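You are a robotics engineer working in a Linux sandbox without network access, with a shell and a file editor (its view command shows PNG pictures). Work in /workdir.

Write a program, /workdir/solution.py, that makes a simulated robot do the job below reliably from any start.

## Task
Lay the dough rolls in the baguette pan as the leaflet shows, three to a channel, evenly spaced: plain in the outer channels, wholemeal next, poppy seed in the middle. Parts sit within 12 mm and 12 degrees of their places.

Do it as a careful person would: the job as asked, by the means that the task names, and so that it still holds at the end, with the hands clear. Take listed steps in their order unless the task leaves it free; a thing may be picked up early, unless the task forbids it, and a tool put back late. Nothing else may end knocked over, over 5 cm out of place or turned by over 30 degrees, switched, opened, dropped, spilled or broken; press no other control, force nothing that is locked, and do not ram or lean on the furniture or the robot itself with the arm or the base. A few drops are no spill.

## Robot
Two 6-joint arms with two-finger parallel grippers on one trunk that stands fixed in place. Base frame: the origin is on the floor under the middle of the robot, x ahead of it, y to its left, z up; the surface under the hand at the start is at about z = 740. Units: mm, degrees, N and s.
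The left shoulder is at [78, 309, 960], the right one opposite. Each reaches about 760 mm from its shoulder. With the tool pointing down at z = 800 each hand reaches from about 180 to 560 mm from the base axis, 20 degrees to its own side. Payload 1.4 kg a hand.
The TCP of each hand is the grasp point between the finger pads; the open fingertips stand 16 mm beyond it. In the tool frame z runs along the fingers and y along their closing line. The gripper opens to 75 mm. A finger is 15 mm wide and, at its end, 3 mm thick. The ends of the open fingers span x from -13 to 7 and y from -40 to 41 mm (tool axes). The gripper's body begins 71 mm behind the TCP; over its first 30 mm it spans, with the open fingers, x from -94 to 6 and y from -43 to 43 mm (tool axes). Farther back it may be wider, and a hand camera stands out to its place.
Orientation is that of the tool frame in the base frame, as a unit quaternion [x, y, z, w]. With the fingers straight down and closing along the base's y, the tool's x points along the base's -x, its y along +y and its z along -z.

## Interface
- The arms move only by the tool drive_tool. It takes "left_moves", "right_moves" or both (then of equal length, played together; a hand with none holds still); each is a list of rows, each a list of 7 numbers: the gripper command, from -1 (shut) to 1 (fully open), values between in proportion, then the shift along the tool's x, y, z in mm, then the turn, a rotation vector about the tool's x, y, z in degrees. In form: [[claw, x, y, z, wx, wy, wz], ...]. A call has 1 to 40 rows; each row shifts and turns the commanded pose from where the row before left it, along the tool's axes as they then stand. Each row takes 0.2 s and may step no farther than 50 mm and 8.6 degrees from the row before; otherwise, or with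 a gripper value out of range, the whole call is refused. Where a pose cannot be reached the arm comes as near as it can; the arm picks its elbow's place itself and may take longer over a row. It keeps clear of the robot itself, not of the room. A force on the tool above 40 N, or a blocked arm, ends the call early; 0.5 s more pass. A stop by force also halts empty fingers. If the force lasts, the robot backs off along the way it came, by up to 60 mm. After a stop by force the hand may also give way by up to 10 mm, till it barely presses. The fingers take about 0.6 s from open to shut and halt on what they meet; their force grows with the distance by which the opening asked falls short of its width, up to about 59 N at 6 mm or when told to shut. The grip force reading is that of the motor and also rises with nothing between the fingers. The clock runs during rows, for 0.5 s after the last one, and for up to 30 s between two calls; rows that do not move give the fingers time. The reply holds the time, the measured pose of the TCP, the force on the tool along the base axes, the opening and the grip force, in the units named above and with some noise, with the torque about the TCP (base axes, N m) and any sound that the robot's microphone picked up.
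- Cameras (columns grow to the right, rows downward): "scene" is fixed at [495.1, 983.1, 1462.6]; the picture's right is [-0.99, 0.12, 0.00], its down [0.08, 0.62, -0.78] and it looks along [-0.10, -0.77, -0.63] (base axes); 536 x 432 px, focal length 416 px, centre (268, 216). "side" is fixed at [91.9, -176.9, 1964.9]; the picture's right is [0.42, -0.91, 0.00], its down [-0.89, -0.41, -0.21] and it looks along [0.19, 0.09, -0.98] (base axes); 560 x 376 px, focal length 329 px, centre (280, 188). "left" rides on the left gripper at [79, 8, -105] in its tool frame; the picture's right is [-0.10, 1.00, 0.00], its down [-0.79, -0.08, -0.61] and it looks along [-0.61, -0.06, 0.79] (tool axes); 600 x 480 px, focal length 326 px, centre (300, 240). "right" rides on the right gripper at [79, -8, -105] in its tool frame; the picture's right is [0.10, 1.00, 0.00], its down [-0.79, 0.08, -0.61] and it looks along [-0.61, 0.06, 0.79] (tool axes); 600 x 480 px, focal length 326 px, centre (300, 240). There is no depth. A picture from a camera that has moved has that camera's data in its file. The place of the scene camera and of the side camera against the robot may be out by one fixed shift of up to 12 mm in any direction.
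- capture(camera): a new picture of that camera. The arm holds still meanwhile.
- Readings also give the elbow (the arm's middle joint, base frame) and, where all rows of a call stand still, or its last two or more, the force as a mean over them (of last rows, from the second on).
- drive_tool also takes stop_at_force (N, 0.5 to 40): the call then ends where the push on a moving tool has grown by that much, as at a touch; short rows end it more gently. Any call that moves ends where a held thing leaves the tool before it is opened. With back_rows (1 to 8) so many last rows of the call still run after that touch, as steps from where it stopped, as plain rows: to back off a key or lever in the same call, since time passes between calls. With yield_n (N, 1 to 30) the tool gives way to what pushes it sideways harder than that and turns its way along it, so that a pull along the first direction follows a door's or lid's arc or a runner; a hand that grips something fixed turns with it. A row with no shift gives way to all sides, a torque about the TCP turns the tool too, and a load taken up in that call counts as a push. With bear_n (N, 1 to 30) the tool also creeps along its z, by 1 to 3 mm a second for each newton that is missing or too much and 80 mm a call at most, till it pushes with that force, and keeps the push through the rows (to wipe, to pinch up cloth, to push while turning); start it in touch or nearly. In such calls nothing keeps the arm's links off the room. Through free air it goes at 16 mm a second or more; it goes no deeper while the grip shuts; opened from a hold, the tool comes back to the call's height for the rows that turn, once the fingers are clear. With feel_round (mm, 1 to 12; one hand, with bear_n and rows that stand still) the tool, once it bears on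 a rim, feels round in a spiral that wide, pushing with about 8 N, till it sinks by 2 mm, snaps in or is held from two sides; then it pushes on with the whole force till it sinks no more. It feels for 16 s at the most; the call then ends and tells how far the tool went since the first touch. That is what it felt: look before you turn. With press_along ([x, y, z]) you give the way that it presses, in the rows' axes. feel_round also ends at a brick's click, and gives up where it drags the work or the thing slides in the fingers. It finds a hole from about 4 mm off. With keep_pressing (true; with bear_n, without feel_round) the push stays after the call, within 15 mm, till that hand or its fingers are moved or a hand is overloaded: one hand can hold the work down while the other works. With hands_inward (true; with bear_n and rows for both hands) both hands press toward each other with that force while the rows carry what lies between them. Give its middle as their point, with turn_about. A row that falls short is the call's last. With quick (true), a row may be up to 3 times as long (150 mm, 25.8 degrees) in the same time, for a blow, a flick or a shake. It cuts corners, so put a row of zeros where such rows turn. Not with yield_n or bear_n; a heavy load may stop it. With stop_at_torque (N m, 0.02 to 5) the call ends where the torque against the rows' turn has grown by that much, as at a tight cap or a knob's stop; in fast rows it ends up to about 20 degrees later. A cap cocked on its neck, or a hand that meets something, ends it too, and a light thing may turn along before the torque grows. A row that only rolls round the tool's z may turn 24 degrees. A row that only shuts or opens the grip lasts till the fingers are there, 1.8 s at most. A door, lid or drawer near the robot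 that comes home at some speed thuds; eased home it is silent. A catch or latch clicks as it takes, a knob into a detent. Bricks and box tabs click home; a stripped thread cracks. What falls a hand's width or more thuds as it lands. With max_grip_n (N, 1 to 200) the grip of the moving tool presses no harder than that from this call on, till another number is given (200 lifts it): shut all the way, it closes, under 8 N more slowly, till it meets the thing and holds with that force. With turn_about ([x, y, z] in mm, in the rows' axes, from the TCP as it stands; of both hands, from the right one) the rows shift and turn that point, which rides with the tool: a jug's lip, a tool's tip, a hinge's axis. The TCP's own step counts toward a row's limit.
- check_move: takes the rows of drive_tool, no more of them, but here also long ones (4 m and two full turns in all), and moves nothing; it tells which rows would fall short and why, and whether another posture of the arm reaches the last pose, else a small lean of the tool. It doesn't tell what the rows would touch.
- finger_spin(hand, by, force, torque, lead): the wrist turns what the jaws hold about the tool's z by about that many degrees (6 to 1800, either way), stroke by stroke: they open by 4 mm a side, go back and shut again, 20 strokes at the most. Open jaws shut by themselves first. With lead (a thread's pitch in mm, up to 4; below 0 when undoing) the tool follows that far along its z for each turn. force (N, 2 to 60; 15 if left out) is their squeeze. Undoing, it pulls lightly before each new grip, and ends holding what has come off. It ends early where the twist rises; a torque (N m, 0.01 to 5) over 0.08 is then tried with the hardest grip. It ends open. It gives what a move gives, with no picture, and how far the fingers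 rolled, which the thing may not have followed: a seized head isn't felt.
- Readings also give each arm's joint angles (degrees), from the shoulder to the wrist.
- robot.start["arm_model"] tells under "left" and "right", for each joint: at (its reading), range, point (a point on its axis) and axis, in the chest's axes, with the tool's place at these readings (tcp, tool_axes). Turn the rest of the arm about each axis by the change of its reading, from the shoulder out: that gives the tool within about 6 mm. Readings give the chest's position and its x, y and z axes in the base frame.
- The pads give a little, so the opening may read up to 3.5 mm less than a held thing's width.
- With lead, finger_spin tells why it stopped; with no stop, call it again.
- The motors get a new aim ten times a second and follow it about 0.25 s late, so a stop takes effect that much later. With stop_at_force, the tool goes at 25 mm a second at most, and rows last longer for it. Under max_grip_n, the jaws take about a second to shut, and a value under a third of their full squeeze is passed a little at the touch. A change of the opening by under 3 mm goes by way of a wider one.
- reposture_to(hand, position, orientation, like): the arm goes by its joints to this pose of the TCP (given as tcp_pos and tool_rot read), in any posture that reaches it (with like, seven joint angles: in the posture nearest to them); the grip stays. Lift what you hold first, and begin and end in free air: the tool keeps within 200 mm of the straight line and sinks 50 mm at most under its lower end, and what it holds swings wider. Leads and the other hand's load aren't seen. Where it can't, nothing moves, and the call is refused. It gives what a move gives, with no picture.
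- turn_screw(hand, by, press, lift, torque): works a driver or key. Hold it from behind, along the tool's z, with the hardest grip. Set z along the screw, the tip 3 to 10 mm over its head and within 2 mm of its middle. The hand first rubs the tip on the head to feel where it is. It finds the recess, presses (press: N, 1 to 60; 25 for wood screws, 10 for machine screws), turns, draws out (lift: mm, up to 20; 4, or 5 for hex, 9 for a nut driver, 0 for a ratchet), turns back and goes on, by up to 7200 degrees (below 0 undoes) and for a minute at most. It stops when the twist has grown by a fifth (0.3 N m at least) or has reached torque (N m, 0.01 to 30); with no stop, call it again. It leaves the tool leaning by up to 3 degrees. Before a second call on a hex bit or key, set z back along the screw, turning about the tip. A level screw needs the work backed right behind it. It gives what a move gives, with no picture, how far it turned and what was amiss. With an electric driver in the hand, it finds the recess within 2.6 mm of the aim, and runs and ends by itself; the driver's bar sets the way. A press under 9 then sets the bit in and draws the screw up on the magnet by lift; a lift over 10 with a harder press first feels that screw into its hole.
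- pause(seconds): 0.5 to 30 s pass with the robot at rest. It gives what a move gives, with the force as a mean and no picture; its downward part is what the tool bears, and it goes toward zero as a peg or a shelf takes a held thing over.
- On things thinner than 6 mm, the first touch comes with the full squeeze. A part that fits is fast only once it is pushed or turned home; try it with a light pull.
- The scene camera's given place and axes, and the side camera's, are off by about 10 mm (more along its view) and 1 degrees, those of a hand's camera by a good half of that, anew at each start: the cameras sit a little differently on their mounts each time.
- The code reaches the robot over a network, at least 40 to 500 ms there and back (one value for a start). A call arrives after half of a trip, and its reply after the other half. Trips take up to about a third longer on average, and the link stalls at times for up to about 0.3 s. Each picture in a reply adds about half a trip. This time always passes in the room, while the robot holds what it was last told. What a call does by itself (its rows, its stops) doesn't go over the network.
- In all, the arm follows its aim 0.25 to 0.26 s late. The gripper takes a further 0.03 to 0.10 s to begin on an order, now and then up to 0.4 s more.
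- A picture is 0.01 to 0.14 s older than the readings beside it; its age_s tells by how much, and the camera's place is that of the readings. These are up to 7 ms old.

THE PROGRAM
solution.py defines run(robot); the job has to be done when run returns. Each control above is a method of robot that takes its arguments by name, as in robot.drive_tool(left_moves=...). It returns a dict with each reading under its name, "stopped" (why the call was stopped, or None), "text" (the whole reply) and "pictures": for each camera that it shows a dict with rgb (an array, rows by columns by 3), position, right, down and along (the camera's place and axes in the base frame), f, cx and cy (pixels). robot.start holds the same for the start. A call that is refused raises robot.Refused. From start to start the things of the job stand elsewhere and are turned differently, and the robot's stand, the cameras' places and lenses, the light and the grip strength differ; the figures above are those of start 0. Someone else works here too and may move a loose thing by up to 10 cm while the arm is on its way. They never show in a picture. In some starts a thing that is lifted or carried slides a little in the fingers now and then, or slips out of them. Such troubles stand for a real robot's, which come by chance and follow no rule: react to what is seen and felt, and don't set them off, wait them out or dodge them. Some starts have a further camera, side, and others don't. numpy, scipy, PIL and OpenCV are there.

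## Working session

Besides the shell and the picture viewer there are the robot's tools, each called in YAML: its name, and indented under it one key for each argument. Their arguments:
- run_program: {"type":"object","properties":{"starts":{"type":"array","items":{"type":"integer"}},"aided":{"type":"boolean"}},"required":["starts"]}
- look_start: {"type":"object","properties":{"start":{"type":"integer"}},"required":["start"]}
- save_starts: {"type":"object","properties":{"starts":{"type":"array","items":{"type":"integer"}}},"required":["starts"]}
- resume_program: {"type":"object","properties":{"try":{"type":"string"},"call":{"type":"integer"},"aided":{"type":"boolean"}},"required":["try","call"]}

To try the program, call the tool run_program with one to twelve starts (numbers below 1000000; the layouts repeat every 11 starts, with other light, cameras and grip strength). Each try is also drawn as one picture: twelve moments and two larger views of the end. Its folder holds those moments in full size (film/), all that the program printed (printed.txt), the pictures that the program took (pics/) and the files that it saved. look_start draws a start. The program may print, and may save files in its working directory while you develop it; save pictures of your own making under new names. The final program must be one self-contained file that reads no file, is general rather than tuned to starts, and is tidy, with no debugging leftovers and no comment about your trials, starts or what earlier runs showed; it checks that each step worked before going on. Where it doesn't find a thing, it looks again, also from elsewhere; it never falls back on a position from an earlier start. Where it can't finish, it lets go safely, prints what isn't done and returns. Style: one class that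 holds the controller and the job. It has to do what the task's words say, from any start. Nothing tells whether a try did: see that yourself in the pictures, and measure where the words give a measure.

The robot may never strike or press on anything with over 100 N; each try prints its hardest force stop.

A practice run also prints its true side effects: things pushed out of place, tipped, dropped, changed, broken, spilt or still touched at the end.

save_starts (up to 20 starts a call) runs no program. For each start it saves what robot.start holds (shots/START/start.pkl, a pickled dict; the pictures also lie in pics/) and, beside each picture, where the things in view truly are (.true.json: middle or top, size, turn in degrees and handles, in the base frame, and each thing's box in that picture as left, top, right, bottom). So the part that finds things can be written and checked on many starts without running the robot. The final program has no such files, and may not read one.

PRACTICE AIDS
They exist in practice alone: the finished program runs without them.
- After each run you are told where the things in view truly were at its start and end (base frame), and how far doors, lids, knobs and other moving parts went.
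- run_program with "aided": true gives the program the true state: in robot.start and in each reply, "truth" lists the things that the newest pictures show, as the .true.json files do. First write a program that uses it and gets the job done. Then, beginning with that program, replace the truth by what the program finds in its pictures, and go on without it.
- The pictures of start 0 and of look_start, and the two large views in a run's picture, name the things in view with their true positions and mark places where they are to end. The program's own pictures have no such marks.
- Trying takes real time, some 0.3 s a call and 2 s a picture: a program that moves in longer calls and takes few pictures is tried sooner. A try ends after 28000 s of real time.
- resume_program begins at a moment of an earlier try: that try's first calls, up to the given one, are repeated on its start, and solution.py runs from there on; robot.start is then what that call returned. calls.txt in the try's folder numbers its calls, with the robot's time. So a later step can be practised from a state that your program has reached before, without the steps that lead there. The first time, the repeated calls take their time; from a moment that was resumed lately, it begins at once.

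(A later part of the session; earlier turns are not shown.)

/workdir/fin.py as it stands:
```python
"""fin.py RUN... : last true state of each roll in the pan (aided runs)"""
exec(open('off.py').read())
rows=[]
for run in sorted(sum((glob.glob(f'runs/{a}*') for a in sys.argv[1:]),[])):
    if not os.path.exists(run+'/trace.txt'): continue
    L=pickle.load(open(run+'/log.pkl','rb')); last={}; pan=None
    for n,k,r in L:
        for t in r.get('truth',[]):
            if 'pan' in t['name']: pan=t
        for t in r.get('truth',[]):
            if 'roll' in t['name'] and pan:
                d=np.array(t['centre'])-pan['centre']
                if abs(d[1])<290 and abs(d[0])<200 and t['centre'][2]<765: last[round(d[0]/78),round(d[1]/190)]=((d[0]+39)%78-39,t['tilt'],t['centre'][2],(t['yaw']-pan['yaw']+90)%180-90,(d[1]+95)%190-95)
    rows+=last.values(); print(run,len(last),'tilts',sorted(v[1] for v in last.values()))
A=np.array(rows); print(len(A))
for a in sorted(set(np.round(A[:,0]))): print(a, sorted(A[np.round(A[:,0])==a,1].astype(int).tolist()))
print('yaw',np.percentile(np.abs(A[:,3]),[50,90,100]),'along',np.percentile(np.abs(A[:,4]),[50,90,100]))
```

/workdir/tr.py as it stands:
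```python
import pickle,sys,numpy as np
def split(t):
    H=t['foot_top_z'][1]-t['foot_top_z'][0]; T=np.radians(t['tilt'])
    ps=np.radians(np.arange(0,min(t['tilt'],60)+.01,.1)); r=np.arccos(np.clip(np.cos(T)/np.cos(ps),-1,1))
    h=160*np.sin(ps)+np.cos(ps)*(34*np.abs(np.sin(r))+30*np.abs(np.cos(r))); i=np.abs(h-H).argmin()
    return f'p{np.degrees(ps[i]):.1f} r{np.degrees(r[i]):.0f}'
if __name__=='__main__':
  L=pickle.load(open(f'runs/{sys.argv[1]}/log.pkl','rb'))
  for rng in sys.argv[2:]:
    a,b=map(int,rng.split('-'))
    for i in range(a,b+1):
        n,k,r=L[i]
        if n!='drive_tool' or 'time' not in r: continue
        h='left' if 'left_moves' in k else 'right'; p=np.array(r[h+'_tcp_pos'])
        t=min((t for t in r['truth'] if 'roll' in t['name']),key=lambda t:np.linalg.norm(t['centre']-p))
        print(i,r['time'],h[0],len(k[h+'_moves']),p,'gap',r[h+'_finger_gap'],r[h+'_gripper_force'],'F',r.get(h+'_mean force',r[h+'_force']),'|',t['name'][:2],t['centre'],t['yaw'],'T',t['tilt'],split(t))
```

run_program:
  starts: [28,29,32,23,24,26]
  aided: true

```text
start 28: the program ran to its end; ended at 1563 s after 721 calls; force stops 0; side effects: none; picture: runs/029_start28/film.png
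truly, at the start (base frame, mm): five channel baguette pan middle [380.0, -55.0, 757.0], turned -90.0 degrees; plain dough roll middle [266.0, 400.0, 767.0], turned -86.0 degrees; poppy seed dough roll middle [325.0, 401.0, 767.0], turned -89.0 degrees; wholemeal dough roll middle [383.0, 408.0, 767.0], turned -86.0 degrees; plain dough roll middle [441.0, 413.0, 767.0], turned -87.0 degrees; wholemeal dough roll middle [500.0, 407.0, 767.0], turned -88.0 degrees; wholemeal dough roll middle [558.0, 414.0, 767.0], turned -89.0 degrees; plain dough roll middle [617.0, 417.0, 767.0], turned -88.0 degrees; poppy seed dough roll middle [756.0, 384.0, 759.0], turned 144.0 degrees; wholemeal dough roll middle [200.0, -530.0, 767.0], turned 77.0 degrees; plain dough roll middle [275.0, -474.0, 767.0], turned -87.0 degrees; plain dough roll middle [333.0, -469.0, 767.0], turned -91.0 degrees; poppy seed dough roll middle [392.0, -473.0, 767.0], turned -91.0 degrees; wholemeal dough roll middle [709.0, -418.0, 752.0], turned 111.0 degrees; plain dough roll middle [509.0, -470.0, 767.0], turned -88.0 degrees; wholemeal dough roll middle [568.0, -471.0, 767.0], turned -89.0 degrees
truly, at the end (base frame, mm): five channel baguette pan middle [380.0, -55.0, 757.0], turned -90.0 degrees; plain dough roll middle [224.0, 136.0, 761.0], turned 90.0 degrees; poppy seed dough roll middle [381.0, 136.0, 761.0], turned 89.0 degrees; wholemeal dough roll middle [303.0, 135.0, 761.0], turned 89.0 degrees; plain dough roll middle [224.0, -52.0, 761.0], turned 91.0 degrees; wholemeal dough roll middle [459.0, -52.0, 761.0], turned 89.0 degrees; wholemeal dough roll middle [459.0, 135.0, 761.0], turned 88.0 degrees; plain dough roll middle [534.0, 131.0, 761.0], turned -93.0 degrees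; poppy seed dough roll middle [381.0, -55.0, 761.0], turned 89.0 degrees; wholemeal dough roll middle [303.0, -239.0, 761.0], turned 89.0 degrees; plain dough roll middle [223.0, -245.0, 761.0], turned -91.0 degrees; plain dough roll middle [535.0, -244.0, 761.0], turned -91.0 degrees; poppy seed dough roll middle [378.0, -245.0, 761.0], turned -93.0 degrees; wholemeal dough roll middle [300.0, -53.0, 761.0], turned -92.0 degrees; plain dough roll middle [534.0, -58.0, 761.0], turned -91.0 degrees; wholemeal dough roll middle [457.0, -242.0, 761.0], turned -91.0 degrees
All rolls lie in their places.

start 29: the program ran to its end; ended at 959 s after 457 calls; force stops 0; side effects: none; picture: runs/029_start29/film.png
truly, at the start (base frame, mm): five channel baguette pan middle [380.0, 95.0, 757.0], turned -90.0 degrees; plain dough roll middle [235.0, 545.0, 767.0], turned -86.0 degrees; poppy seed dough roll middle [294.0, 546.0, 767.0], turned -89.0 degrees; wholemeal dough roll middle [352.0, 553.0, 767.0], turned -86.0 degrees; plain dough roll middle [411.0, 558.0, 767.0], turned -86.0 degrees; wholemeal dough roll middle [469.0, 552.0, 767.0], turned -88.0 degrees; wholemeal dough roll middle [528.0, 560.0, 767.0], turned -89.0 degrees; plain dough roll middle [586.0, 562.0, 767.0], turned -88.0 degrees; poppy seed dough roll middle [699.0, 538.0, 756.0], turned 86.0 degrees; wholemeal dough roll middle [229.0, -367.0, 767.0], turned -87.0 degrees; plain dough roll middle [288.0, -362.0, 767.0], turned -86.0 degrees; plain dough roll middle [346.0, -355.0, 767.0], turned -89.0 degrees; poppy seed dough roll middle [405.0, -357.0, 767.0], turned -90.0 degrees; wholemeal dough roll middle [463.0, -350.0, 767.0], turned -88.0 degrees;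 plain dough roll middle [747.0, -332.0, 752.0], turned -95.0 degrees; wholemeal dough roll middle [590.0, -317.0, 767.0], turned 105.0 degrees
truly, at the end (base frame, mm): five channel baguette pan middle [380.0, 95.0, 757.0], turned -90.0 degrees; plain dough roll middle [223.0, 284.0, 761.0], turned -91.0 degrees; poppy seed dough roll middle [379.0, 284.0, 761.0], turned -90.0 degrees; wholemeal dough roll middle [459.0, 95.0, 761.0], turned 88.0 degrees; plain dough roll middle [538.0, 92.0, 761.0], turned 87.0 degrees; wholemeal dough roll middle [457.0, 285.0, 761.0], turned -91.0 degrees; wholemeal dough roll middle [301.0, 282.0, 761.0], turned -91.0 degrees; plain dough roll middle [537.0, 288.0, 761.0], turned 90.0 degrees; poppy seed dough roll middle [699.0, 538.0, 756.0], turned 84.0 degrees; wholemeal dough roll middle [303.0, -97.0, 761.0], turned 89.0 degrees; plain dough roll middle [225.0, -97.0, 761.0], turned 89.0 degrees; plain dough roll middle [534.0, -100.0, 761.0], turned -93.0 degrees; poppy seed dough roll middle [381.0, -97.0, 761.0], turned 89.0 degrees; wholemeal dough roll middle [457.0, -97.0, 761.0], turned -91.0 degrees; plain dough roll middle [747.0, -332.0, 752.0], turned -95.0 degrees; wholemeal dough roll middle [301.0, 93.0, 761.0], turned -91.0 degrees
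Not done: no roll lies right in channel 3 at 0 mm, channel 5 at 0 mm

start 32: the program ran to its end; ended at 1025 s after 460 calls; force stops 0; side effects: none; picture: runs/029_start32/film.png
truly, at the start (base frame, mm): five channel baguette pan middle [430.0, -55.0, 757.0], turned -90.0 degrees; plain dough roll middle [241.0, 423.0, 767.0], turned 79.0 degrees; poppy seed dough roll middle [323.0, 364.0, 767.0], turned -92.0 degrees; wholemeal dough roll middle [382.0, 367.0, 767.0], turned -90.0 degrees; plain dough roll middle [440.0, 369.0, 767.0], turned -90.0 degrees; wholemeal dough roll middle [669.0, 421.0, 767.0], turned -96.0 degrees; wholemeal dough roll middle [767.0, 439.0, 756.0], turned 100.0 degrees; plain dough roll middle [583.0, 349.0, 767.0], turned 110.0 degrees; poppy seed dough roll middle [763.0, 244.0, 759.0], turned 159.0 degrees; wholemeal dough roll middle [278.0, -504.0, 767.0], turned -88.0 degrees; plain dough roll middle [337.0, -500.0, 767.0], turned -87.0 degrees; plain dough roll middle [395.0, -495.0, 767.0], turned -91.0 degrees; poppy seed dough roll middle [774.0, -457.0, 752.0], turned 118.0 degrees; wholemeal dough roll middle [463.0, -462.0, 767.0], turned 79.0 degrees; plain dough roll middle [576.0, -476.0, 767.0], turned 88.0 degrees; wholemeal dough roll middle [630.0, -496.0, 767.0], turned -89.0 degrees
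truly, at the end (base frame, mm): five channel baguette pan middle [431.0, -55.0, 757.0], turned -90.0 degrees; plain dough roll middle [273.0, 137.0, 761.0], turned -91.0 degrees; poppy seed dough roll middle [429.0, 137.0, 761.0], turned -92.0 degrees; wholemeal dough roll middle [507.0, 136.0, 761.0], turned -90.0 degrees; plain dough roll middle [276.0, -54.0, 761.0], turned 90.0 degrees; wholemeal dough roll middle [351.0, -54.0, 761.0], turned -91.0 degrees; wholemeal dough roll middle [740.0, 425.0, 756.0], turned 70.0 degrees; plain dough roll middle [587.0, 138.0, 761.0], turned 90.0 degrees; poppy seed dough roll middle [429.0, -55.0, 761.0], turned -92.0 degrees; wholemeal dough roll middle [352.0, -244.0, 761.0], turned -90.0 degrees; plain dough roll middle [274.0, -243.0, 761.0], turned -90.0 degrees; plain dough roll middle [586.0, -242.0, 761.0], turned -91.0 degrees; poppy seed dough roll middle [774.0, -457.0, 752.0], turned 118.0 degrees; wholemeal dough roll middle [508.0, -51.0, 761.0], turned -91.0 degrees; plain dough roll middle [586.0, -60.0, 761.0], turned -91.0 degrees; wholemeal dough roll middle [508.0, -242.0, 761.0], turned -90.0 degrees
Not done: no roll lies right in channel 3 at -190 mm, channel 4 at 190 mm

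start 23: the program ran to its end; ended at 1329 s after 687 calls; force stops 0; side effects: none; picture: runs/029_start23/film.png
truly, at the start (base frame, mm): five channel baguette pan middle [429.0, 85.0, 757.0], turned -90.0 degrees; plain dough roll middle [277.0, 560.0, 767.0], turned -94.0 degrees; poppy seed dough roll middle [335.0, 554.0, 767.0], turned -96.0 degrees; wholemeal dough roll middle [394.0, 553.0, 767.0], turned -94.0 degrees; plain dough roll middle [453.0, 551.0, 767.0], turned -94.0 degrees; wholemeal dough roll middle [510.0, 538.0, 767.0], turned -95.0 degrees; wholemeal dough roll middle [569.0, 537.0, 767.0], turned -96.0 degrees; plain dough roll middle [758.0, 391.0, 756.0], turned -159.0 degrees; poppy seed dough roll middle [753.0, 596.0, 762.0], turned 17.0 degrees; wholemeal dough roll middle [274.0, -361.0, 767.0], turned -87.0 degrees; plain dough roll middle [332.0, -356.0, 767.0], turned -86.0 degrees; plain dough roll middle [390.0, -350.0, 767.0], turned -90.0 degrees; poppy seed dough roll middle [449.0, -352.0, 767.0], turned -90.0 degrees; wholemeal dough roll middle [507.0, -344.0, 767.0], turned -88.0 degrees; plain dough roll middle [586.0, -327.0, 767.0], turned -104.0 degrees; wholemeal dough roll middle [726.0, -346.0, 766.0], turned 9.0 degrees
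truly, at the end (base frame, mm): five channel baguette pan middle [429.0, 85.0, 757.0], turned -90.0 degrees; plain dough roll middle [274.0, 274.0, 761.0], turned -92.0 degrees; poppy seed dough roll middle [429.0, 275.0, 761.0], turned -92.0 degrees; wholemeal dough roll middle [352.0, 274.0, 761.0], turned -91.0 degrees; plain dough roll middle [585.0, 271.0, 761.0], turned -94.0 degrees; wholemeal dough roll middle [508.0, 275.0, 761.0], turned -91.0 degrees; wholemeal dough roll middle [508.0, 87.0, 761.0], turned 89.0 degrees; plain dough roll middle [275.0, 85.0, 761.0], turned 89.0 degrees; poppy seed dough roll middle [428.0, 87.0, 761.0], turned -91.0 degrees; wholemeal dough roll middle [505.0, -108.0, 761.0], turned -91.0 degrees; plain dough roll middle [273.0, -104.0, 761.0], turned 89.0 degrees; plain dough roll middle [584.0, -110.0, 761.0], turned -89.0 degrees; poppy seed dough roll middle [430.0, -107.0, 761.0], turned 88.0 degrees; wholemeal dough roll middle [350.0, 83.0, 761.0], turned -91.0 degrees; plain dough roll middle [585.0, 82.0, 761.0], turned -88.0 degrees; wholemeal dough roll middle [349.0, -105.0, 761.0], turned -90.0 degrees
All rolls lie in their places.

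start 24: the program ran to its end; ended at 1288 s after 680 calls; force stops 0; side effects: none; picture: runs/029_start24/film.png
truly, at the start (base frame, mm): five channel baguette pan middle [380.0, 45.0, 757.0], turned -90.0 degrees; plain dough roll middle [234.0, 525.0, 767.0], turned -89.0 degrees; poppy seed dough roll middle [309.0, 513.0, 767.0], turned -95.0 degrees; wholemeal dough roll middle [368.0, 515.0, 767.0], turned -92.0 degrees; plain dough roll middle [427.0, 514.0, 767.0], turned -92.0 degrees; wholemeal dough roll middle [484.0, 502.0, 767.0], turned -94.0 degrees; wholemeal dough roll middle [543.0, 503.0, 767.0], turned -95.0 degrees; plain dough roll middle [665.0, 553.0, 767.0], turned -93.0 degrees; poppy seed dough roll middle [739.0, 366.0, 756.0], turned -150.0 degrees; wholemeal dough roll middle [209.0, -421.0, 767.0], turned -90.0 degrees; plain dough roll middle [268.0, -419.0, 767.0], turned -90.0 degrees; plain dough roll middle [327.0, -417.0, 767.0], turned -93.0 degrees; poppy seed dough roll middle [385.0, -422.0, 767.0], turned -93.0 degrees; wholemeal dough roll middle [444.0, -418.0, 767.0], turned -92.0 degrees; plain dough roll middle [502.0, -424.0, 767.0], turned -90.0 degrees; wholemeal dough roll middle [627.0, -463.0, 767.0], turned 117.0 degrees
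truly, at the end (base frame, mm): five channel baguette pan middle [380.0, 45.0, 757.0], turned -90.0 degrees; plain dough roll middle [535.0, 234.0, 761.0], turned -93.0 degrees; poppy seed dough roll middle [379.0, 235.0, 761.0], turned -91.0 degrees; wholemeal dough roll middle [301.0, 236.0, 761.0], turned -91.0 degrees; plain dough roll middle [223.0, 44.0, 761.0], turned -91.0 degrees; wholemeal dough roll middle [460.0, 44.0, 761.0], turned 88.0 degrees; wholemeal dough roll middle [457.0, 235.0, 761.0], turned -90.0 degrees; plain dough roll middle [225.0, 238.0, 761.0], turned 90.0 degrees; poppy seed dough roll middle [382.0, 47.0, 761.0], turned 89.0 degrees; wholemeal dough roll middle [457.0, -146.0, 761.0], turned -93.0 degrees; plain dough roll middle [226.0, -146.0, 761.0], turned 89.0 degrees; plain dough roll middle [538.0, 40.0, 761.0], turned 87.0 degrees; poppy seed dough roll middle [379.0, -147.0, 761.0], turned -91.0 degrees; wholemeal dough roll middle [303.0, 43.0, 761.0], turned 89.0 degrees; plain dough roll middle [536.0, -151.0, 761.0], turned -90.0 degrees; wholemeal dough roll middle [301.0, -148.0, 761.0], turned -92.0 degrees
All rolls lie in their places.

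start 26: the program ran to its end; ended at 933 s after 489 calls; force stops 0; side effects: none; picture: runs/029_start26/film.png
truly, at the start (base frame, mm): five channel baguette pan middle [380.0, 45.0, 757.0], turned -90.0 degrees; plain dough roll middle [201.0, 506.0, 767.0], turned -77.0 degrees; poppy seed dough roll middle [284.0, 472.0, 767.0], turned -90.0 degrees; wholemeal dough roll middle [342.0, 478.0, 767.0], turned -88.0 degrees; plain dough roll middle [401.0, 482.0, 767.0], turned -88.0 degrees; wholemeal dough roll middle [459.0, 474.0, 767.0], turned -89.0 degrees; wholemeal dough roll middle [518.0, 480.0, 767.0], turned -90.0 degrees; plain dough roll middle [576.0, 481.0, 767.0], turned -90.0 degrees; poppy seed dough roll middle [706.0, 468.0, 761.0], turned -156.0 degrees; wholemeal dough roll middle [213.0, -381.0, 767.0], turned -91.0 degrees; plain dough roll middle [271.0, -380.0, 767.0], turned -90.0 degrees; plain dough roll middle [330.0, -378.0, 767.0], turned -94.0 degrees; poppy seed dough roll middle [388.0, -385.0, 767.0], turned -94.0 degrees; wholemeal dough roll middle [676.0, -319.0, 755.0], turned 89.0 degrees; plain dough roll middle [506.0, -388.0, 767.0], turned -91.0 degrees; wholemeal dough roll middle [564.0, -392.0, 767.0], turned -92.0 degrees
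truly, at the end (base frame, mm): five channel baguette pan middle [380.0, 45.0, 757.0], turned -90.0 degrees; plain dough roll middle [223.0, 236.0, 761.0], turned -91.0 degrees; poppy seed dough roll middle [379.0, 236.0, 761.0], turned -92.0 degrees; wholemeal dough roll middle [459.0, 48.0, 761.0], turned 89.0 degrees; plain dough roll middle [535.0, 233.0, 761.0], turned -93.0 degrees; wholemeal dough roll middle [302.0, 237.0, 761.0], turned -91.0 degrees; wholemeal dough roll middle [457.0, 234.0, 761.0], turned -92.0 degrees; plain dough roll middle [537.0, 50.0, 761.0], turned 90.0 degrees; poppy seed dough roll middle [381.0, 47.0, 761.0], turned 89.0 degrees; wholemeal dough roll middle [457.0, -146.0, 761.0], turned -92.0 degrees; plain dough roll middle [224.0, -147.0, 761.0], turned 90.0 degrees; plain dough roll middle [225.0, 43.0, 761.0], turned 88.0 degrees; poppy seed dough roll middle [379.0, -146.0, 761.0], turned -91.0 degrees; wholemeal dough roll middle [301.0, 46.0, 761.0], turned -91.0 degrees; plain dough roll middle [535.0, -148.0, 761.0], turned -92.0 degrees; wholemeal dough roll middle [303.0, -147.0, 761.0], turned 90.0 degrees
All rolls lie in their places.
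```

```bash
cd /workdir; cat sm.py; for s in 28 23 24 26 29 32; do python3 fin.py 029_start$s; done; python3 sm.py 029_start29 | cut -c1-190 | head -70
```

```text
"""sm.py RUN... : outcome of runs"""
import pickle,sys,glob,re,numpy as np
from tr import split
for run in sorted(sum((glob.glob(f'runs/{a}*') for a in sys.argv[1:]),[])):
    T=open(run+'/trace.txt').read().split('\n'); print('==',run,T[-2][:18],'plans',sum('PLAN' in l for l in T),'studies',sum('STUDY' in l for l in T),'seeks',sum(' seek' in l for l in T),'forget',sum('forget' in l for l in T),open(run+'/printed.txt').read().strip()[-200:])
    out=[]
    for l in T:
        l=re.sub(r'\s+',' ',l).replace('[ ','[').replace('. ',' ').replace('.]',']')
        l=re.sub(r'^ ?[\d.]+ (c\d+) p\d+',r'\1',l); l=re.sub(r' \(\d+s\)','',l)
        if re.search('PLAN',l) and re.search('board|try[1-9]',l) or re.search('STOP|SOUND|REFUSED|forget|ease False|pick False|no step|Error|map |slid',l): out.append(l[:170].replace('; the commanded pose is now the measured one',''))
    print('\n'.join(out[:45]))
runs/029_start28 15 tilts [2, 2, 2, 3, 5, 5, 6, 6, 8, 8, 8, 9, 9, 12, 13]
15
-2.0 [2, 2, 5, 6]
-1.0 [6, 8, 12]
0.0 [9, 13]
1.0 [2, 3, 5, 8, 8, 9]
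yaw [1.  2.6 3. ] along [1.  3.6 6. ]
runs/029_start23 15 tilts [2, 2, 3, 6, 6, 7, 8, 8, 9, 9, 10, 10, 13, 14, 16]
15
-2.0 [2, 9]
-1.0 [7, 8, 13]
0.0 [2, 3, 6, 14]
1.0 [6, 9, 10, 10, 16]
2.0 [8]
yaw [1. 2. 4.] along [2.  3.6 5. ]
runs/029_start24 15 tilts [2, 2, 3, 3, 3, 5, 7, 7, 7, 8, 8, 9, 9, 9, 10]
15
-1.0 [2, 2, 3, 7, 7, 7, 9, 9]
0.0 [9]
1.0 [8, 10]
2.0 [3, 3, 5, 8]
yaw [1. 3. 3.] along [1.  4.2 6. ]
runs/029_start26 15 tilts [3, 5, 5, 5, 5, 6, 8, 8, 8, 8, 9, 9, 13, 13, 14]
15
-1.0 [3, 5, 5, 5, 6, 8, 8, 9]
0.0 [13, 14]
1.0 [5, 8, 8, 9, 13]
yaw [1. 2. 3.] along [2. 3. 5.]
runs/029_start29 13 tilts [3, 3, 3, 4, 5, 6, 6, 7, 8, 8, 9, 10, 13]
13
-2.0 [3]
-1.0 [4, 6, 7, 8, 9, 13]
1.0 [3, 5, 6, 8, 10]
2.0 [3]
yaw [1.  2.8 3. ] along [2. 3. 5.]
runs/029_start32 13 tilts [2, 2, 3, 5, 6, 8, 8, 8, 8, 9, 12, 12, 13]
13
-2.0 [2, 2, 3, 5, 8]
-1.0 [8, 8, 9, 12, 12, 13]
0.0 [8]
1.0 [6]
yaw [1.  1.8 2. ] along [2.  3.8 5. ]
== runs/029_start29  959.4 c457 p129 e plans 18 studies 10 seeks 10 forget 2 Not done: no roll lies right in channel 3 at 0 mm, channel 5 at 0 mm
c26 map failed
c52 map pan [376.8 93.7] y0.1 true [380.0, 95.0, 757.0] rolls 9
c197 forget wh[522 -460 756] y6 p-5 t56(0.87) |err[117.1 -102.9 -9.8] y-84 T1
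c210 pick False gap 54.7
c278 PLAN left wh[531 560 766] y92 p0 t0(1.00) |err[-3.2 0.2 0.4] y-0 T1 -> 9 try1 cost2.0 s-14 lean-8 pitch-8 depth2.5 gap55
c325 PLAN right wh[431 -356 766] y152 p0 t0(0.95) |err[-0.5 -0.4 0.3] y0 T1 -> 10 try1 cost2.6 s0 lean4 pitch-0 depth2.5 gap55
c356 ease False miss[-6.3 0.5 -4.9] [581.7 -315.3 774.2] lean3 pitch-8 F[2.8 0 -1.8]
c358 pick False gap 54.7
c358 PLAN right wh[589 -317 766] y105 p0 t0(1.00) |err[-0.6 -0.3 0.5] y0 T1 -> 11 try1 cost3.2 s2 lean4 pitch-8 depth2.5 gap55
c390 ease False miss[4.4 1.7 6.6] [700.4 600 771.3] lean41 pitch4 F[7.1 4.7 -1.6]
c392 pick False gap 42.0
c434 no step; rolls 14 todo [8, 14]
c436 no step; rolls 14 todo [8, 14]
c440 PLAN right pl[749 -330 752] y84 p-0 t0(0.47) |err[2 1.8 -0.9] y-1 T143 -> board try0 cost34.8 s0 lean40 pitch0 depth0.5 gap54
c442 forget pl[748 -332 752] y85 p-1 t0(0.47) |err[1.4 -0.4 -1.1] y-0 T143
c442 pick False gap 54.1
c442 no step; rolls 15 todo [8, 14]
c456 no step; rolls 15 todo [8, 14]
```

```bash
cd /workdir && cat seat.py fin.py; python3 seat.py 029_start23 029_start26 | cut -c1-200
```

```text
import sys,glob,re,numpy as np
rows=[]
for run in sorted(sum((glob.glob(f'runs/{a}*') for a in sys.argv[1:]),[])):
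    T=open(run+'/trace.txt').read().split('\n')
    for i,l in enumerate(T):
        if 'PLAN' in l: depth=float(re.search(r'depth([-\d.]+)',l).group(1)); pl=re.search(r'-> (\w+)',l).group(1)
        if 'seat0' in l:
            g=lambda l:[float(x) for x in re.findall(r'-?\d+\.?\d*',l.split(' T')[1])]
            nxt=[x for x in T[i+1:i+6] if 'pressed' in x or ' back T' in x]
            if len(nxt)<2: continue
            a,b,c=g(l),g(nxt[0]),g(nxt[1])
            rows.append((depth,a[0],b[0],c[0]))
            if len(sys.argv)<3: print(f"{run[-2:]} {pl:>2} d{depth:.1f} T{a[0]:.0f}>{b[0]:.0f}>{c[0]:.0f} x{a[1]:.0f}>{b[1]-a[1]:+.0f}>{c[1]-b[1]:+.0f} z{a[3]-761:.0f}>{b[3]-761:.0f} tool dx{b[4]-a[4]:+.1f}>{c[4]-b[4]:+.1f} dz{b[6]-a[6]:+.1f}>{c[6]-b[6]:+.1f} Fx{b[7]:.0f} Fz{a[9]:.0f}>{b[9]:.0f}")
A=np.array(rows)
for d in (A[:,0]>3.2,A[:,0]<=3.2): print(d.sum(),A[d].mean(0).round(1),sorted(A[d,3].astype(int).tolist()))
"""fin.py RUN... : last true state of each roll in the pan (aided runs)"""
exec(open('off.py').read())
rows=[]
for run in sorted(sum((glob.glob(f'runs/{a}*') for a in sys.argv[1:]),[])):
    if not os.path.exists(run+'/trace.txt'): continue
    L=pickle.load(open(run+'/log.pkl','rb')); last={}; pan=None
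    for n,k,r in L:
        for t in r.get('truth',[]):
            if 'pan' in t['name']: pan=t
        for t in r.get('truth',[]):
            if 'roll' in t['name'] and pan:
                d=np.array(t['centre'])-pan['centre']
                if abs(d[1])<290 and abs(d[0])<200 and t['centre'][2]<765: last[round(d[0]/78),round(d[1]/190)]=((d[0]+39)%78-39,t['tilt'],t['centre'][2],(t['yaw']-pan['yaw']+90)%180-90,(d[1]+95)%190-95)
    rows+=last.values(); print(run,len(last),'tilts',sorted(v[1] for v in last.values()))
A=np.array(rows); print(len(A))
for a in sorted(set(np.round(A[:,0]))): print(a, sorted(A[np.round(A[:,0])==a,1].astype(int).tolist()))
print('yaw',np.percentile(np.abs(A[:,3]),[50,90,100]),'along',np.percentile(np.abs(A[:,4]),[50,90,100]))
0 [nan nan nan nan] []
30 [2.5 3.4 4.5 7.8] [2, 2, 2, 2, 4, 4, 5, 5, 5, 6, 6, 6, 7, 7, 8, 8, 8, 8, 8, 8, 9, 9, 9, 10, 12, 14, 14, 15, 15, 17]/workdir/seat.py:15: RuntimeWarning: Mean of empty slice.
  for d in (A[:,0]>3.2,A[:,0]<=3.2): print(d.sum(),A[d].mean(0).round(1),sorted(A[d,3].astype(int).tolist()))
numpy/_core/_methods.py:136: RuntimeWarning: invalid value encountered in divide
  ret = um.true_divide(
```

```bash
cd /workdir && python3 seat.py 029 2>/dev/null| cut -c1-200 | awk '{print}' | sort -t'>' -k3,3n | awk 'NR%1==0' | tail -62
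```

```text
24  5 d2.5 T1>1>5 x458>+0>+2 z2>2 tool dx+0.3>+3.0 dz+0.0>+11.2 Fx-8 Fz0>3
24  6 d2.5 T4>5>5 x379>+0>+0 z0>0 tool dx+0.3>+1.3 dz-0.6>+6.6 Fx-4 Fz2>5
24  8 d2.5 T6>7>5 x382>-1>+1 z0>0 tool dx+0.4>-1.6 dz+0.0>+2.3 Fx-5 Fz7>6
26  1 d2.5 T2>3>5 x535>+0>+0 z0>0 tool dx-0.6>+1.1 dz-0.2>+7.4 Fx-6 Fz4>2
26  4 d2.5 T3>3>5 x460>-4>+1 z4>0 tool dx-3.9>+1.8 dz-4.3>+6.9 Fx-5 Fz-1>2
28  1 d2.5 T4>4>5 x533>+2>+0 z1>0 tool dx+2.5>+0.2 dz-0.9>+0.4 Fx-8 Fz2>2
28  2 d2.5 T2>3>5 x535>+0>-1 z1>0 tool dx-0.2>+1.4 dz-0.7>+3.5 Fx-5 Fz1>2
28 11 d6.5 T0>1>5 x301>+0>-1 z6>2 tool dx+1.3>+1.8 dz-3.0>+8.0 Fx-4 Fz-0>3
32  6 d2.5 T3>4>5 x431>-1>+0 z1>0 tool dx+0.3>+0.4 dz-0.3>+6.9 Fx-6 Fz4>3
23  7 d2.5 T1>1>6 x428>+1>+1 z1>1 tool dx+1.5>+2.5 dz-1.5>+8.9 Fx-5 Fz1>2
23 11 d2.5 T4>5>6 x351>+0>-1 z0>0 tool dx-0.4>+2.3 dz-0.8>+11.2 Fx-5 Fz4>3
24  3 d2.5 T1>1>6 x458>+0>-1 z1>1 tool dx+0.1>+2.3 dz-0.2>+5.1 Fx-6 Fz2>6
24  7 d2.5 T1>0>6 x380>+0>-1 z1>1 tool dx+0.7>+2.9 dz-0.5>+8.3 Fx-5 Fz-0>6
26 14 d2.5 T1>0>6 x224>+0>+1 z1>1 tool dx+0.5>-1.7 dz+0.0>+4.3 Fx-2 Fz1>3
29  3 d2.5 T1>2>6 x457>+0>+0 z0>0 tool dx-0.1>+1.4 dz-0.6>+8.1 Fx-4 Fz4>4
29  5 d2.5 T0>0>6 x457>+1>+1 z2>1 tool dx+1.6>+3.1 dz-1.4>+12.1 Fx-6 Fz2>3
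29 11 d2.5 T1>0>6 x303>-1>-1 z2>1 tool dx+0.4>+1.8 dz-0.5>+8.7 Fx-4 Fz1>4
29 13 d2.5 T1>2>6 x224>+0>+1 z1>1 tool dx+0.8>-2.8 dz-0.4>+4.3 Fx-3 Fz6>6
32  0 d2.5 T1>2>6 x587>+1>+0 z1>0 tool dx+1.1>+3.4 dz-2.3>+9.1 Fx-8 Fz-1>1
32 14 d2.5 T4>5>6 x276>+0>+0 z2>0 tool dx-0.3>-1.3 dz-1.5>+6.2 Fx-3 Fz0>2
24 11 d2.5 T3>4>7 x303>+0>+0 z1>1 tool dx-0.4>+0.9 dz-0.2>+10.0 Fx-4 Fz2>3
24 13 d2.5 T4>4>7 x225>+0>+1 z1>0 tool dx+0.0>-0.4 dz-0.6>+6.1 Fx-4 Fz2>8
24 14 d6.5 T1>1>7 x225>-1>-1 z4>3 tool dx-0.6>+1.9 dz-1.1>+11.3 Fx-2 Fz1>4
26  5 d2.5 T2>4>7 x458>+1>+0 z1>0 tool dx+0.1>-0.4 dz-0.8>+6.5 Fx-8 Fz4>3
26  7 d2.5 T3>5>7 x380>+0>-1 z1>0 tool dx-0.9>+2.1 dz-2.0>+7.7 Fx-3 Fz4>6
28  6 d2.5 T4>5>7 x378>+2>+1 z2>0 tool dx+1.7>+1.2 dz-2.0>+6.9 Fx-4 Fz1>4
28 10 d2.5 T3>6>7 x300>+3>+0 z2>0 tool dx+1.8>-0.3 dz-2.8>+5.4 Fx-3 Fz0>5
29 12 d2.5 T0>7>7 x224>-1>+0 z1>0 tool dx-1.1>+0.7 dz-4.2>+6.0 Fx-2 Fz2>8
32  3 d2.5 T2>3>7 x509>+0>-1 z1>1 tool dx+0.4>+1.9 dz-0.5>+10.2 Fx-7 Fz2>3
32  4 d2.5 T1>1>7 x508>+4>-1 z6>3 tool dx+3.8>+1.4 dz-2.2>+5.2 Fx-3 Fz3>3
23  3 d2.5 T1>1>8 x508>+1>-2 z3>3 tool dx+1.2>+1.3 dz-1.0>+8.3 Fx-4 Fz2>3
23  4 d2.5 T2>4>8 x507>-1>-1 z1>1 tool dx-0.1>+1.5 dz-1.5>+10.8 Fx-5 Fz2>3
23  8 d2.5 T5>6>8 x429>+0>-1 z0>0 tool dx+0.4>+2.3 dz+0.1>+9.8 Fx-5 Fz7>5
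23 14 d2.5 T3>4>8 x274>-1>+2 z1>1 tool dx+0.0>-0.1 dz-1.3>+6.7 Fx-2 Fz1>5
24  1 d2.5 T2>2>8 x536>+0>-1 z3>3 tool dx+0.4>+2.1 dz+0.0>+9.9 Fx-8 Fz7>5
24  9 d2.5 T3>7>8 x302>-1>+0 z0>0 tool dx+0.2>+2.1 dz-1.5>+5.8 Fx-4 Fz4>9
26  8 d2.5 T4>4>8 x380>+1>+0 z1>0 tool dx+1.0>-1.3 dz-0.6>+2.6 Fx-4 Fz1>3
26 11 d2.5 T1>2>8 x301>+1>-1 z1>1 tool dx+0.4>+3.1 dz-1.2>+8.4 Fx-3 Fz2>3
28  9 d2.5 T3>8>8 x302>+1>+0 z1>0 tool dx+0.6>-0.3 dz-2.1>+6.3 Fx-3 Fz3>5
28 13 d2.5 T5>9>8 x223>+0>+0 z0>0 tool dx-0.1>+0.0 dz-4.1>+4.0 Fx-3 Fz5>6
29  6 d2.5 T3>7>8 x379>+0>+0 z0>0 tool dx+0.0>+4.1 dz-1.1>+11.6 Fx-4 Fz2>5
29 10 d2.5 T3>6>8 x302>+1>+0 z1>0 tool dx+0.3>+0.4 dz-1.6>+6.2 Fx-2 Fz3>5
32  1 d2.5 T1>2>8 x586>+1>-1 z2>1 tool dx+0.3>+2.6 dz-1.1>+8.7 Fx-8 Fz0>3
32 13 d2.5 T2>2>8 x275>+0>-1 z2>2 tool dx+0.2>+0.7 dz-0.3>+6.4 Fx-5 Fz4>16
23  9 d2.5 T3>5>9 x352>+0>+0 z1>1 tool dx+0.4>+0.5 dz-0.7>+6.9 Fx-4 Fz4>9
26 10 d2.5 T6>7>9 x303>-1>+1 z0>0 tool dx-0.1>-0.8 dz-0.7>+5.8 Fx-3 Fz2>6
26 12 d2.5 T4>9>9 x224>-1>+0 z0>0 tool dx-0.1>-1.0 dz-2.4>+2.8 Fx-2 Fz3>7
28 12 d2.5 T4>7>9 x223>+1>+0 z1>0 tool dx+1.5>-0.9 dz-2.1>+5.4 Fx-2 Fz3>7
29  0 d2.5 T3>4>9 x536>+0>+1 z1>1 tool dx-0.8>+0.8 dz-1.4>+7.9 Fx-7 Fz-1>2
32 10 d2.5 T3>4>9 x353>+0>-1 z2>2 tool dx-0.9>+1.8 dz-0.7>+7.5 Fx-4 Fz3>11
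23 12 d2.5 T3>7>10 x274>+0>+0 z0>0 tool dx+0.5>-0.4 dz-1.9>+6.0 Fx-3 Fz4>10
28  4 d2.5 T3>4>10 x456>+3>-2 z4>2 tool dx+2.0>+1.7 dz-2.2>+4.8 Fx-4 Fz2>3
32  2 d2.5 T2>3>10 x588>+0>-2 z7>7 tool dx-0.1>+3.2 dz+0.0>+11.8 Fx-8 Fz3>4
23  1 d2.5 T4>4>12 x584>+1>-2 z1>1 tool dx+0.8>+1.0 dz-0.6>+5.5 Fx-9 Fz2>3
28 14 d6.5 T3>3>13 x224>-2>+2 z6>5 tool dx-1.9>+1.9 dz-2.1>+8.4 Fx-2 Fz1>5
29  9 d2.5 T4>5>13 x303>+0>-2 z3>3 tool dx+0.8>+0.1 dz-1.0>+5.5 Fx-5 Fz-2>9
26  9 d2.5 T9>14>14 x301>+1>+0 z1>0 tool dx+1.2>+1.8 dz-3.8>+5.2 Fx-3 Fz2>5
26 13 d2.5 T6>7>14 x223>+0>+1 z1>1 tool dx-0.2>-0.7 dz-1.0>+5.0 Fx-3 Fz2>7
32  5 d2.5 T1>1>14 x509>+1>-1 z6>5 tool dx+0.3>+1.3 dz-2.2>+7.9 Fx-7 Fz2>4
23  2 d2.5 T2>2>15 x587>+1>-3 z4>3 tool dx+2.1>+2.2 dz-3.5>+6.0 Fx-7 Fz-2>2
26  2 d2.5 T10>11>15 x535>+0>+1 z3>3 tool dx-0.4>+1.5 dz-0.4>+6.7 Fx-8 Fz2>3
23  5 d2.5 T9>9>17 x507>+0>+0 z4>3 tool dx+0.3>+0.5 dz-0.8>+7.1 Fx-7 Fz-0>3
```

```bash
cd /workdir && cat > seat2.py <<'EOF'
import sys,glob,re,numpy as np
rows=[]
g=lambda l:[float(x) for x in re.findall(r'-?\d+\.?\d*',l.split(' T')[1])]
for run in sorted(sum((glob.glob(f'runs/{a}*') for a in sys.argv[1:]),[])):
    T=open(run+'/trace.txt').read().split('\n')
    for i,l in enumerate(T):
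        if 'PLAN' in l: depth=float(re.search(r'depth([-\d.]+)',l).group(1)); pl=re.search(r'-> (\w+)',l).group(1); s=float(re.search(r' s(-?\d+)',l).group(1))
        if ' ease ' in l: lean,pitch=map(float,re.search(r'lean(-?\d+) pitch(-?\d+)',l).groups()); miss=[float(x) for x in re.findall(r'-?\d+\.?\d*',l.split('miss')[1])[:3]]
        if 'seat0' in l:
            n=[x for x in T[i+1:i+6] if 'pressed' in x or ' back T' in x or 'seat1' in x]
            if len(n)<3: continue
            a,b,c,d=g(l),*map(g,n[:3])
            rows.append((d[0],a[0],b[0],c[0],int(pl),depth,s,lean,pitch,b[3]-761,c[3]-761,c[6]-b[6],c[4]-b[4],d[6]-c[6],d[4]-c[4],b[6],b[6]-b[3]))
A=np.array(rows); np.set_printoptions(precision=1,suppress=True,linewidth=200)
names='Tend T0 Tpress Tseat1 place depth s lean pitch zpress zseat1 dz1 dx1 dz2 dx2 toolz tool-roll'.split()
print(names)
for lo,hi in ((0,4.5),(4.5,7.5),(7.5,10.5),(10.5,99)):
    m=(A[:,0]>=lo)&(A[:,0]<hi); print(m.sum(),A[m].mean(0),'abs lean',np.abs(A[m,7]).mean().round(1))
print(A[A[:,0]>10.5])
print({n:round(float(np.corrcoef(A[:,0],A[:,i])[0,1]),2) for i,n in enumerate(names)})
EOF
python3 seat2.py 029; cat exp13.py | head -60
```

```text
['Tend', 'T0', 'Tpress', 'Tseat1', 'place', 'depth', 's', 'lean', 'pitch', 'zpress', 'zseat1', 'dz1', 'dx1', 'dz2', 'dx2', 'toolz', 'tool-roll']
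23 [  2.7   1.6   2.3   2.3   5.6   2.7  -3.5  -0.8  -2.3   0.4   0.6   1.1  -0.1   6.6   1.4 771.3  10. ] abs lean 2.9
31 [  6.    2.2   3.    3.    7.4   2.8  -1.2   0.4   0.8   0.6   0.9   1.3   0.2   5.9   0.9 771.2   9.6] abs lean 3.0
23 [  8.5   3.    5.    4.9   7.9   2.5  -0.1   0.4   2.    1.1   1.2   1.4   0.3   5.8   0.8 771.    8.9] abs lean 2.3
9 [ 14.1   5.3   6.2   6.4   6.7   2.9 -11.6  -3.2  -3.7   2.7   2.7   0.7   0.1   5.6   1.  770.9   7.2] abs lean 6.8
[[ 12.    4.    4.    4.    1.    2.5 -26.    4.    7.    1.    1.    0.    0.    5.5   1.  770.7   8.7]
 [ 15.    2.    2.    2.    2.    2.5 -43.  -15.  -32.    3.    3.    0.6   0.2   5.4   2.  770.    6. ]
 [ 17.    9.    9.    9.    5.    2.5  -4.   -5.  -16.    3.    3.    0.   -0.7   7.1   1.2 771.9   7.9]
 [ 15.   10.   11.   12.    2.    2.5 -16.    4.   19.    3.    3.    1.1   0.6   5.6   0.9 770.7   6.7]
 [ 14.    9.   14.   14.    9.    2.5  -0.   -5.    1.    0.    0.    0.5  -0.5   4.7   2.3 769.6   8.6]
 [ 14.    6.    7.    8.   13.    2.5   0.    8.    1.    1.    1.    1.3  -0.1   3.7  -0.6 771.6   9.6]
 [ 13.    3.    3.    3.   14.    6.5  -1.   -8.   -7.    5.    5.    1.6   1.    6.8   0.9 771.7   5.7]
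 [ 13.    4.    5.    5.    9.    2.5 -14.   -7.   -7.    3.    3.    1.    0.2   4.5  -0.1 771.1   7.1]
 [ 14.    1.    1.    1.    5.    2.5   0.   -5.    1.    5.    5.    0.5  -0.1   7.4   1.4 770.6   4.6]]
{'Tend': 1.0, 'T0': 0.55, 'Tpress': 0.51, 'Tseat1': 0.51, 'place': 0.11, 'depth': 0.02, 's': -0.11, 'lean': -0.07, 'pitch': -0.0, 'zpress': 0.49, 'zseat1': 0.46, 'dz1': -0.09, 'dx1': 0.11, 'dz2': -0.09, 'dx2': -0.13, 'toolz': -0.14, 'tool-roll': -0.44}

def _fill(B):
    global DEPTH
    for i in range(22):
        DEPTH = [4.0, 2.5][i % 2]
        B.rolls = [r for r in B.rolls if B.mean[r.block, X] < 680]
        for r in B.rolls:
            if B.in_pan(r): r.tries = 99; r.looks = 99
        step = B.next_step()
        if not step: break
        B.carry_out(step) if step.hand else B.study(step.roll)
Baker.fill_pan = _fill
```

```bash
cd /workdir && tail -n 45 exp11.py exp12.py | cut -c1-170; grep -h "look" runs/029_start23/trace.txt | sed -n 1,6p | cut -c1-200; grep -A12 "PLAN" runs/029_start26/trace.txt | sed -n 28,42p | cut -c1-210
```

```text
==> exp11.py <==
R={149: [[0.46, 1.778, -0.614, 9.939, 0.251, 0.499, 0.836], [0.46, 1.801, 0.435, 9.653, 0.26, 0.495, 0.838], [0.46, 0.0, 0.0, 0.0, 0.0, 0.0, 0.0], [0.46, 0.0, 0.0, 0.0, 0

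def run(robot):
    L = Logged(robot)
    def show(r, tag): print(tag, r['time'], r['left_tcp_pos'], r['left_joint angles'], r['left_force'])
    def cap():
        p = L.capture(camera='left')['pictures']['left']; print('   cap', np.round(p['position'], 1), p['age_s'])
    for c in (149, 150, 151):
        show(L.drive_tool(left_moves=R[c], max_grip_n=12), c); cap()
        if c > 149:
            cap(); show(L.pause(seconds=1), 'pause'); cap()
    _pickle.dump(L.log, open('log.pkl', 'wb'))

==> exp12.py <==

def _fill(B):
    R = B.robot; out = []
    def truth(p):
        return min((t for t in B.reply['truth'] if 'roll' in t['name']), key=lambda t: np.linalg.norm(np.array(t['centre']) - p))
    rng = np.random.default_rng(1)
    for hand, x0, number in (('left', 440, 6), ('right', 390, 4)):
        side = SIDES[hand]
        roll = min(B.rolls, key=lambda r: abs(B.mean[r.block, X] - x0) + 1e3 * (B.mean[r.block, Y] * side < 0))
        place = B.places()[number]; roll.kind_was = roll.kind
        plan = B.plan(roll, place); B.carry_out(plan)
        pan = [t for t in R.truth if 'pan' in t['name']][0]; cx = pan['centre'][0] + (2 - place.channel) * 78
        home = place.pose[:3, 3].copy(); arm = B.arms[hand]
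        yaw = np.pi / 2 * np.sign(-B.tool(hand)[Y, X])
        def at(dx, dz, lean=0, depth=6.5):
            return shift(home[0] + dx, home[1], home[2] + dz) @ spin(Y, lean * DEG) @ pointing_down(yaw) @ shift(z=depth - FINGERTIP)
        for i in range(45):
            depth = [6.5, 3.5][i % 2]
            B.set_gap(hand, 46.0); B.line(hand, at(0, 25)); B.ease_to(hand, at(0, 0, 0, depth)); before = truth(home)
            gap = B.set_gap(hand, 0.0); after = truth(home)
            if not B.holds(hand): break
            B.line(hand, at(0, 25, 0, depth)); B.line(hand, at(0, 25, 22, depth))
            lean = -np.arcsin(B.tool(hand)[X, Z]) / DEG
            signed = truth(home)['tilt'] - lean
            want_x, want_t, want_z = rng.choice([-4, -2, 0, 2, 4]), rng.choice([-6, 0, 0, 6]), rng.choice([-2, 2])
            lean = float(np.clip(want_t - signed, -25, 25))
            B.line(hand, at(want_x, 12, lean, depth)); B.line(hand, at(want_x, 8, lean, depth))
            c = np.array(truth(home)['centre']); ex, ez = c[0] - cx - want_x, c[2] - 761 - 8
            B.line(hand, at(want_x - ex, want_z - ez, lean, depth), 5); B.line(hand, at(want_x - ex, want_z - ez, lean, depth), 5)
            a = truth(home); F = B.reply[hand + '_force']; held_t = signed - np.arcsin(B.tool(hand)[X, Z]) / DEG
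            B.set_gap(hand, gap + OPENING); b = truth(home)
            B.line(hand, at(want_x - ex, 25, lean, depth)); c = truth(home)
            pan = [t for t in B.reply['truth'] if 'pan' in t['name']][0]; cx = pan['centre'][0] + (2 - place.channel) * 78
            out.append(dict(hand=hand, i=i, depth=depth, before=before['tilt'], gripped=after['tilt'], gap=gap, signed=signed, held_t=held_t, want=(want_x, want_t, want_z
                            a=(a['centre'][0] - cx, a['centre'][2] - 761, a['tilt'], a['yaw']), b=(b['centre'][0] - cx, b['centre'][2] - 761, b['tilt'], b['yaw']), c=(c['
            _pickle.dump(out, open('exp.pkl', 'wb'))
            if c['tilt'] > 30: break
        B.back_off(hand)
Baker.fill_pan = _fill
  63.1 c28 p13   look r n13 [fi88 pl100* wh100 po100 pl100 pa92 bo42] pl[ 585. -328.  765.] y76 p0 t0(0.99) |err[-0.5 -0.5  0.2] y0 T1
  75.2 c31 p14   look l n14 [fi86 wh100 pl100* po82 wh100 pl100 wh100 pa100 bo77] pl[453. 549. 766.] y86 p-0 t0(0.99) |err[-0.5 -2.4  0.2] y0 T1
  85.9 c34 p15   look r n14 [fi83 pl100 pl100* wh96 po100 wh97 pl90 wh62 pa64 bo36] pl[ 392. -350.  765.] y90 p0 t-0(1.00) |err[ 1.6 -0.4  0.1] y0 T1
  96.2 c37 p16   look l n15 [fi84 pl100 wh100* wh95 po88 pa88 bo97] wh[510. 536. 765.] y85 p0 t-0(0.99) |err[-0.3 -2.3 -0.1] y-0 T1
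 102.9 c39 p17   look l n15 [fi90 pl100* wh100 wh98 po86 wh93 pl100 bo3] pl[452. 549. 766.] y86 p-0 t-0(0.99) |err[-0.7 -2.2  0.4] y0 T1
 105.2 c41 p18   look l n15 [fi85 pl100* wh100 wh100 po100 wh89 pl100 bo0] pl[452. 549. 766.] y86 p0 t0(1.00) |err[-0.8 -2.1  0.4] y0 T1
--
 144.8 c74 p23 PLAN left pl[575. 482. 765.] y91 p-0 t0(0.99) |err[-0.6  1.1  0.1] y1 T1 -> 2 try0 cost3.4 s-16 lean4 pitch16 depth2.5 gap55 (0s)
 154.5 c77 p24   look l n15 [fi84 pl100* wh100 wh100 po100 pa100 bo75] pl[575. 482. 765.] y91 p-0 t0(0.99) |err[-0.6  1.1  0.2] y1 T1
 156.5 c79 p25   look l n15 [fi91 pl100* wh100 wh100 po69 pa90 bo58] pl[575. 482. 765.] y91 p-0 t-0(0.99) |err[-0.7  1.2  0.2] y1 T1
 162.7 c83 p25   ease True miss[-1.7 -3.5 -4.2] [572.8 462.9 774.1] lean4 pitch16 F[ 7.   0.  -2.2]
 165.1 c84 p25   gap 0 -> 32.8
 165.1 c84 p25   pick True gap 32.8
 167.3 c86 p26   look l n15 [fi76 pl98* wh100 wh100 po100 pa100 bo77] pl[563. 463. 831.] y90 p2 t2(0.99) |err[-1.   1.6  0.8] y0 T2
 176.2 c89 p27   look l n15 [fi66 pl100* pa100] pl[533.  61. 794.] y-91 p3 t-0(0.99) |err[-1.3 -3.  -0.7] y0 T9
 182.4 c93 p27   ease True miss[-0.   2.9 -0.4] [535.2  68.7 771.1] lean4 pitch19 F[-6.   2.8  2. ]
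 182.4 c93 p27   seat0 T10 at [535.0, 51.0, 764.0] tool [535.2  68.7 771.1] F[-6.   2.8  2. ]
 190.0 c94 p27   pressed T11 at [535.0, 49.0, 764.0] tool [534.8  67.2 770.7] F[-8.1  2.3  2.6]
 191.5 c95 p27   seat1 T12 at [535.0, 49.0, 764.0] tool [535.4  67.3 771.8] F[-1.2  1.  -1.6]
 192.7 c96 p27   back T15 at [536.0, 50.0, 761.0] tool [536.3  66.7 777.4] F[-0.1  0.4 -1.3]
--
```

```bash
cd /workdir && cat > seat3.py <<'EOF'
import sys,glob,re,numpy as np
rows=[]; num=lambda s:[float(x) for x in re.findall(r'-?\d+\.?\d*',s)]
for run in sorted(sum((glob.glob(f'runs/{a}*') for a in sys.argv[1:]),[])):
    T=open(run+'/trace.txt').read().split('\n')
    for i,l in enumerate(T):
        if 'PLAN' in l: depth=float(re.search(r'depth([-\d.]+)',l).group(1)); T00=num(l.split(' T')[1])[0]; ease=None; held=[]
        if ' ease ' in l and ease is None: ease=num(l.split('miss')[1])[:8]
        if 'pick True' in l: gap=num(l.split('gap')[1])[0]; held=[]
        if ' look ' in l and 'err' in l and 'held' in dir(): held.append(num(l.split('|err')[1]))
        if 'seat0' in l:
            n=[x for x in T[i+1:i+6] if 'pressed' in x or ' back T' in x or 'seat1' in x]
            if len(n)<3 or len(held)<2: continue
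            a,b,c,d=[num(x.split(' T')[1]) for x in [l,*n[:3]]]
            rows.append((depth,*ease[:3],ease[6],ease[7],gap,T00,held[0][-1],held[-1][-1],a[0],d[0],held[-1][2],b[3]-761,b[6]-b[3]))
A=np.array(rows); np.set_printoptions(precision=1,suppress=True,linewidth=200)
names='depth mx my mz lean pitch gap Tboard Tlift Thover Tdown Tend errz zpress tool-roll'.split()
A=A[A[:,0]<3]
for n,v in zip(names,A.T): print(n,np.percentile(v,[0,10,50,90,100]),end='; ')
print(); print('mz vs tool-roll',np.corrcoef(A[:,3],A[:,-1])[0,1],np.polyfit(A[:,3],A[:,-1],1))
print(names); print(A[A[:,10]>=5])
EOF
python3 seat3.py 029
```

```text
depth [2.5 2.5 2.5 2.5 2.5]; mx [-6.1 -2.1 -0.1  1.7  4.4]; my [-3.5 -1.8 -0.5  1.5  4.5]; mz [-5.2 -2.4  0.2  1.4  2.9]; lean [-24.  -4.  -0.   4.  16.]; pitch [-30.  -8.   0.   8.  24.]; gap [30.  32.2 32.9 33.7 34.7]; Tboard [1.  1.  1.  2.8 3. ]; Tlift [0.  0.1 2.  3.  6. ]; Thover [0. 1. 2. 4. 9.]; Tdown [ 0.   1.   2.   4.9 10. ]; Tend [ 2.  2.  6. 10. 17.]; errz [-2.6 -2.  -0.7  0.3  1.4]; zpress [0. 0. 0. 3. 7.]; tool-roll [ 2.8  7.1  9.6 11.5 16.4]; 
mz vs tool-roll 0.49717155650366784 [0.6 9.6]
['depth', 'mx', 'my', 'mz', 'lean', 'pitch', 'gap', 'Tboard', 'Tlift', 'Thover', 'Tdown', 'Tend', 'errz', 'zpress', 'tool-roll']
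[[  2.5   2.5   1.5  -1.   -4.  -16.   33.4   1.    6.    6.    9.   17.    0.8   3.    7.9]
 [  2.5   0.9   1.2   0.5  -0.   -9.   33.    1.    2.    3.    5.    8.    1.3   0.   11.3]
 [  2.5   0.8  -0.5  -1.   -4.   -8.   34.    1.    1.    1.    6.    5.   -1.3   0.   16.4]
 [  2.5   1.9  -1.7   2.9 -24.  -29.   33.3   1.    3.    8.    7.    3.   -0.7   3.    7.5]
 [  2.5  -1.7  -3.5  -4.2   4.   16.   32.8   1.    2.    9.   10.   15.   -0.7   3.    6.7]
 [  2.5   0.6   0.1   1.4  -0.   -0.   33.1   1.    0.    8.    9.   14.   -0.4   0.    8.6]
 [  2.5  -0.5  -0.6  -0.    4.   -0.   33.4   1.    1.    5.    6.    9.   -0.7   0.   10.8]
 [  2.5  -1.5  -0.5  -1.1   8.    0.   33.6   1.    2.    6.    6.   14.   -0.1   1.    9.6]
 [  2.5  -1.1   0.8  -0.6  -4.   -0.   32.3   3.    3.    3.    5.    8.    0.4   0.    8.1]]
```

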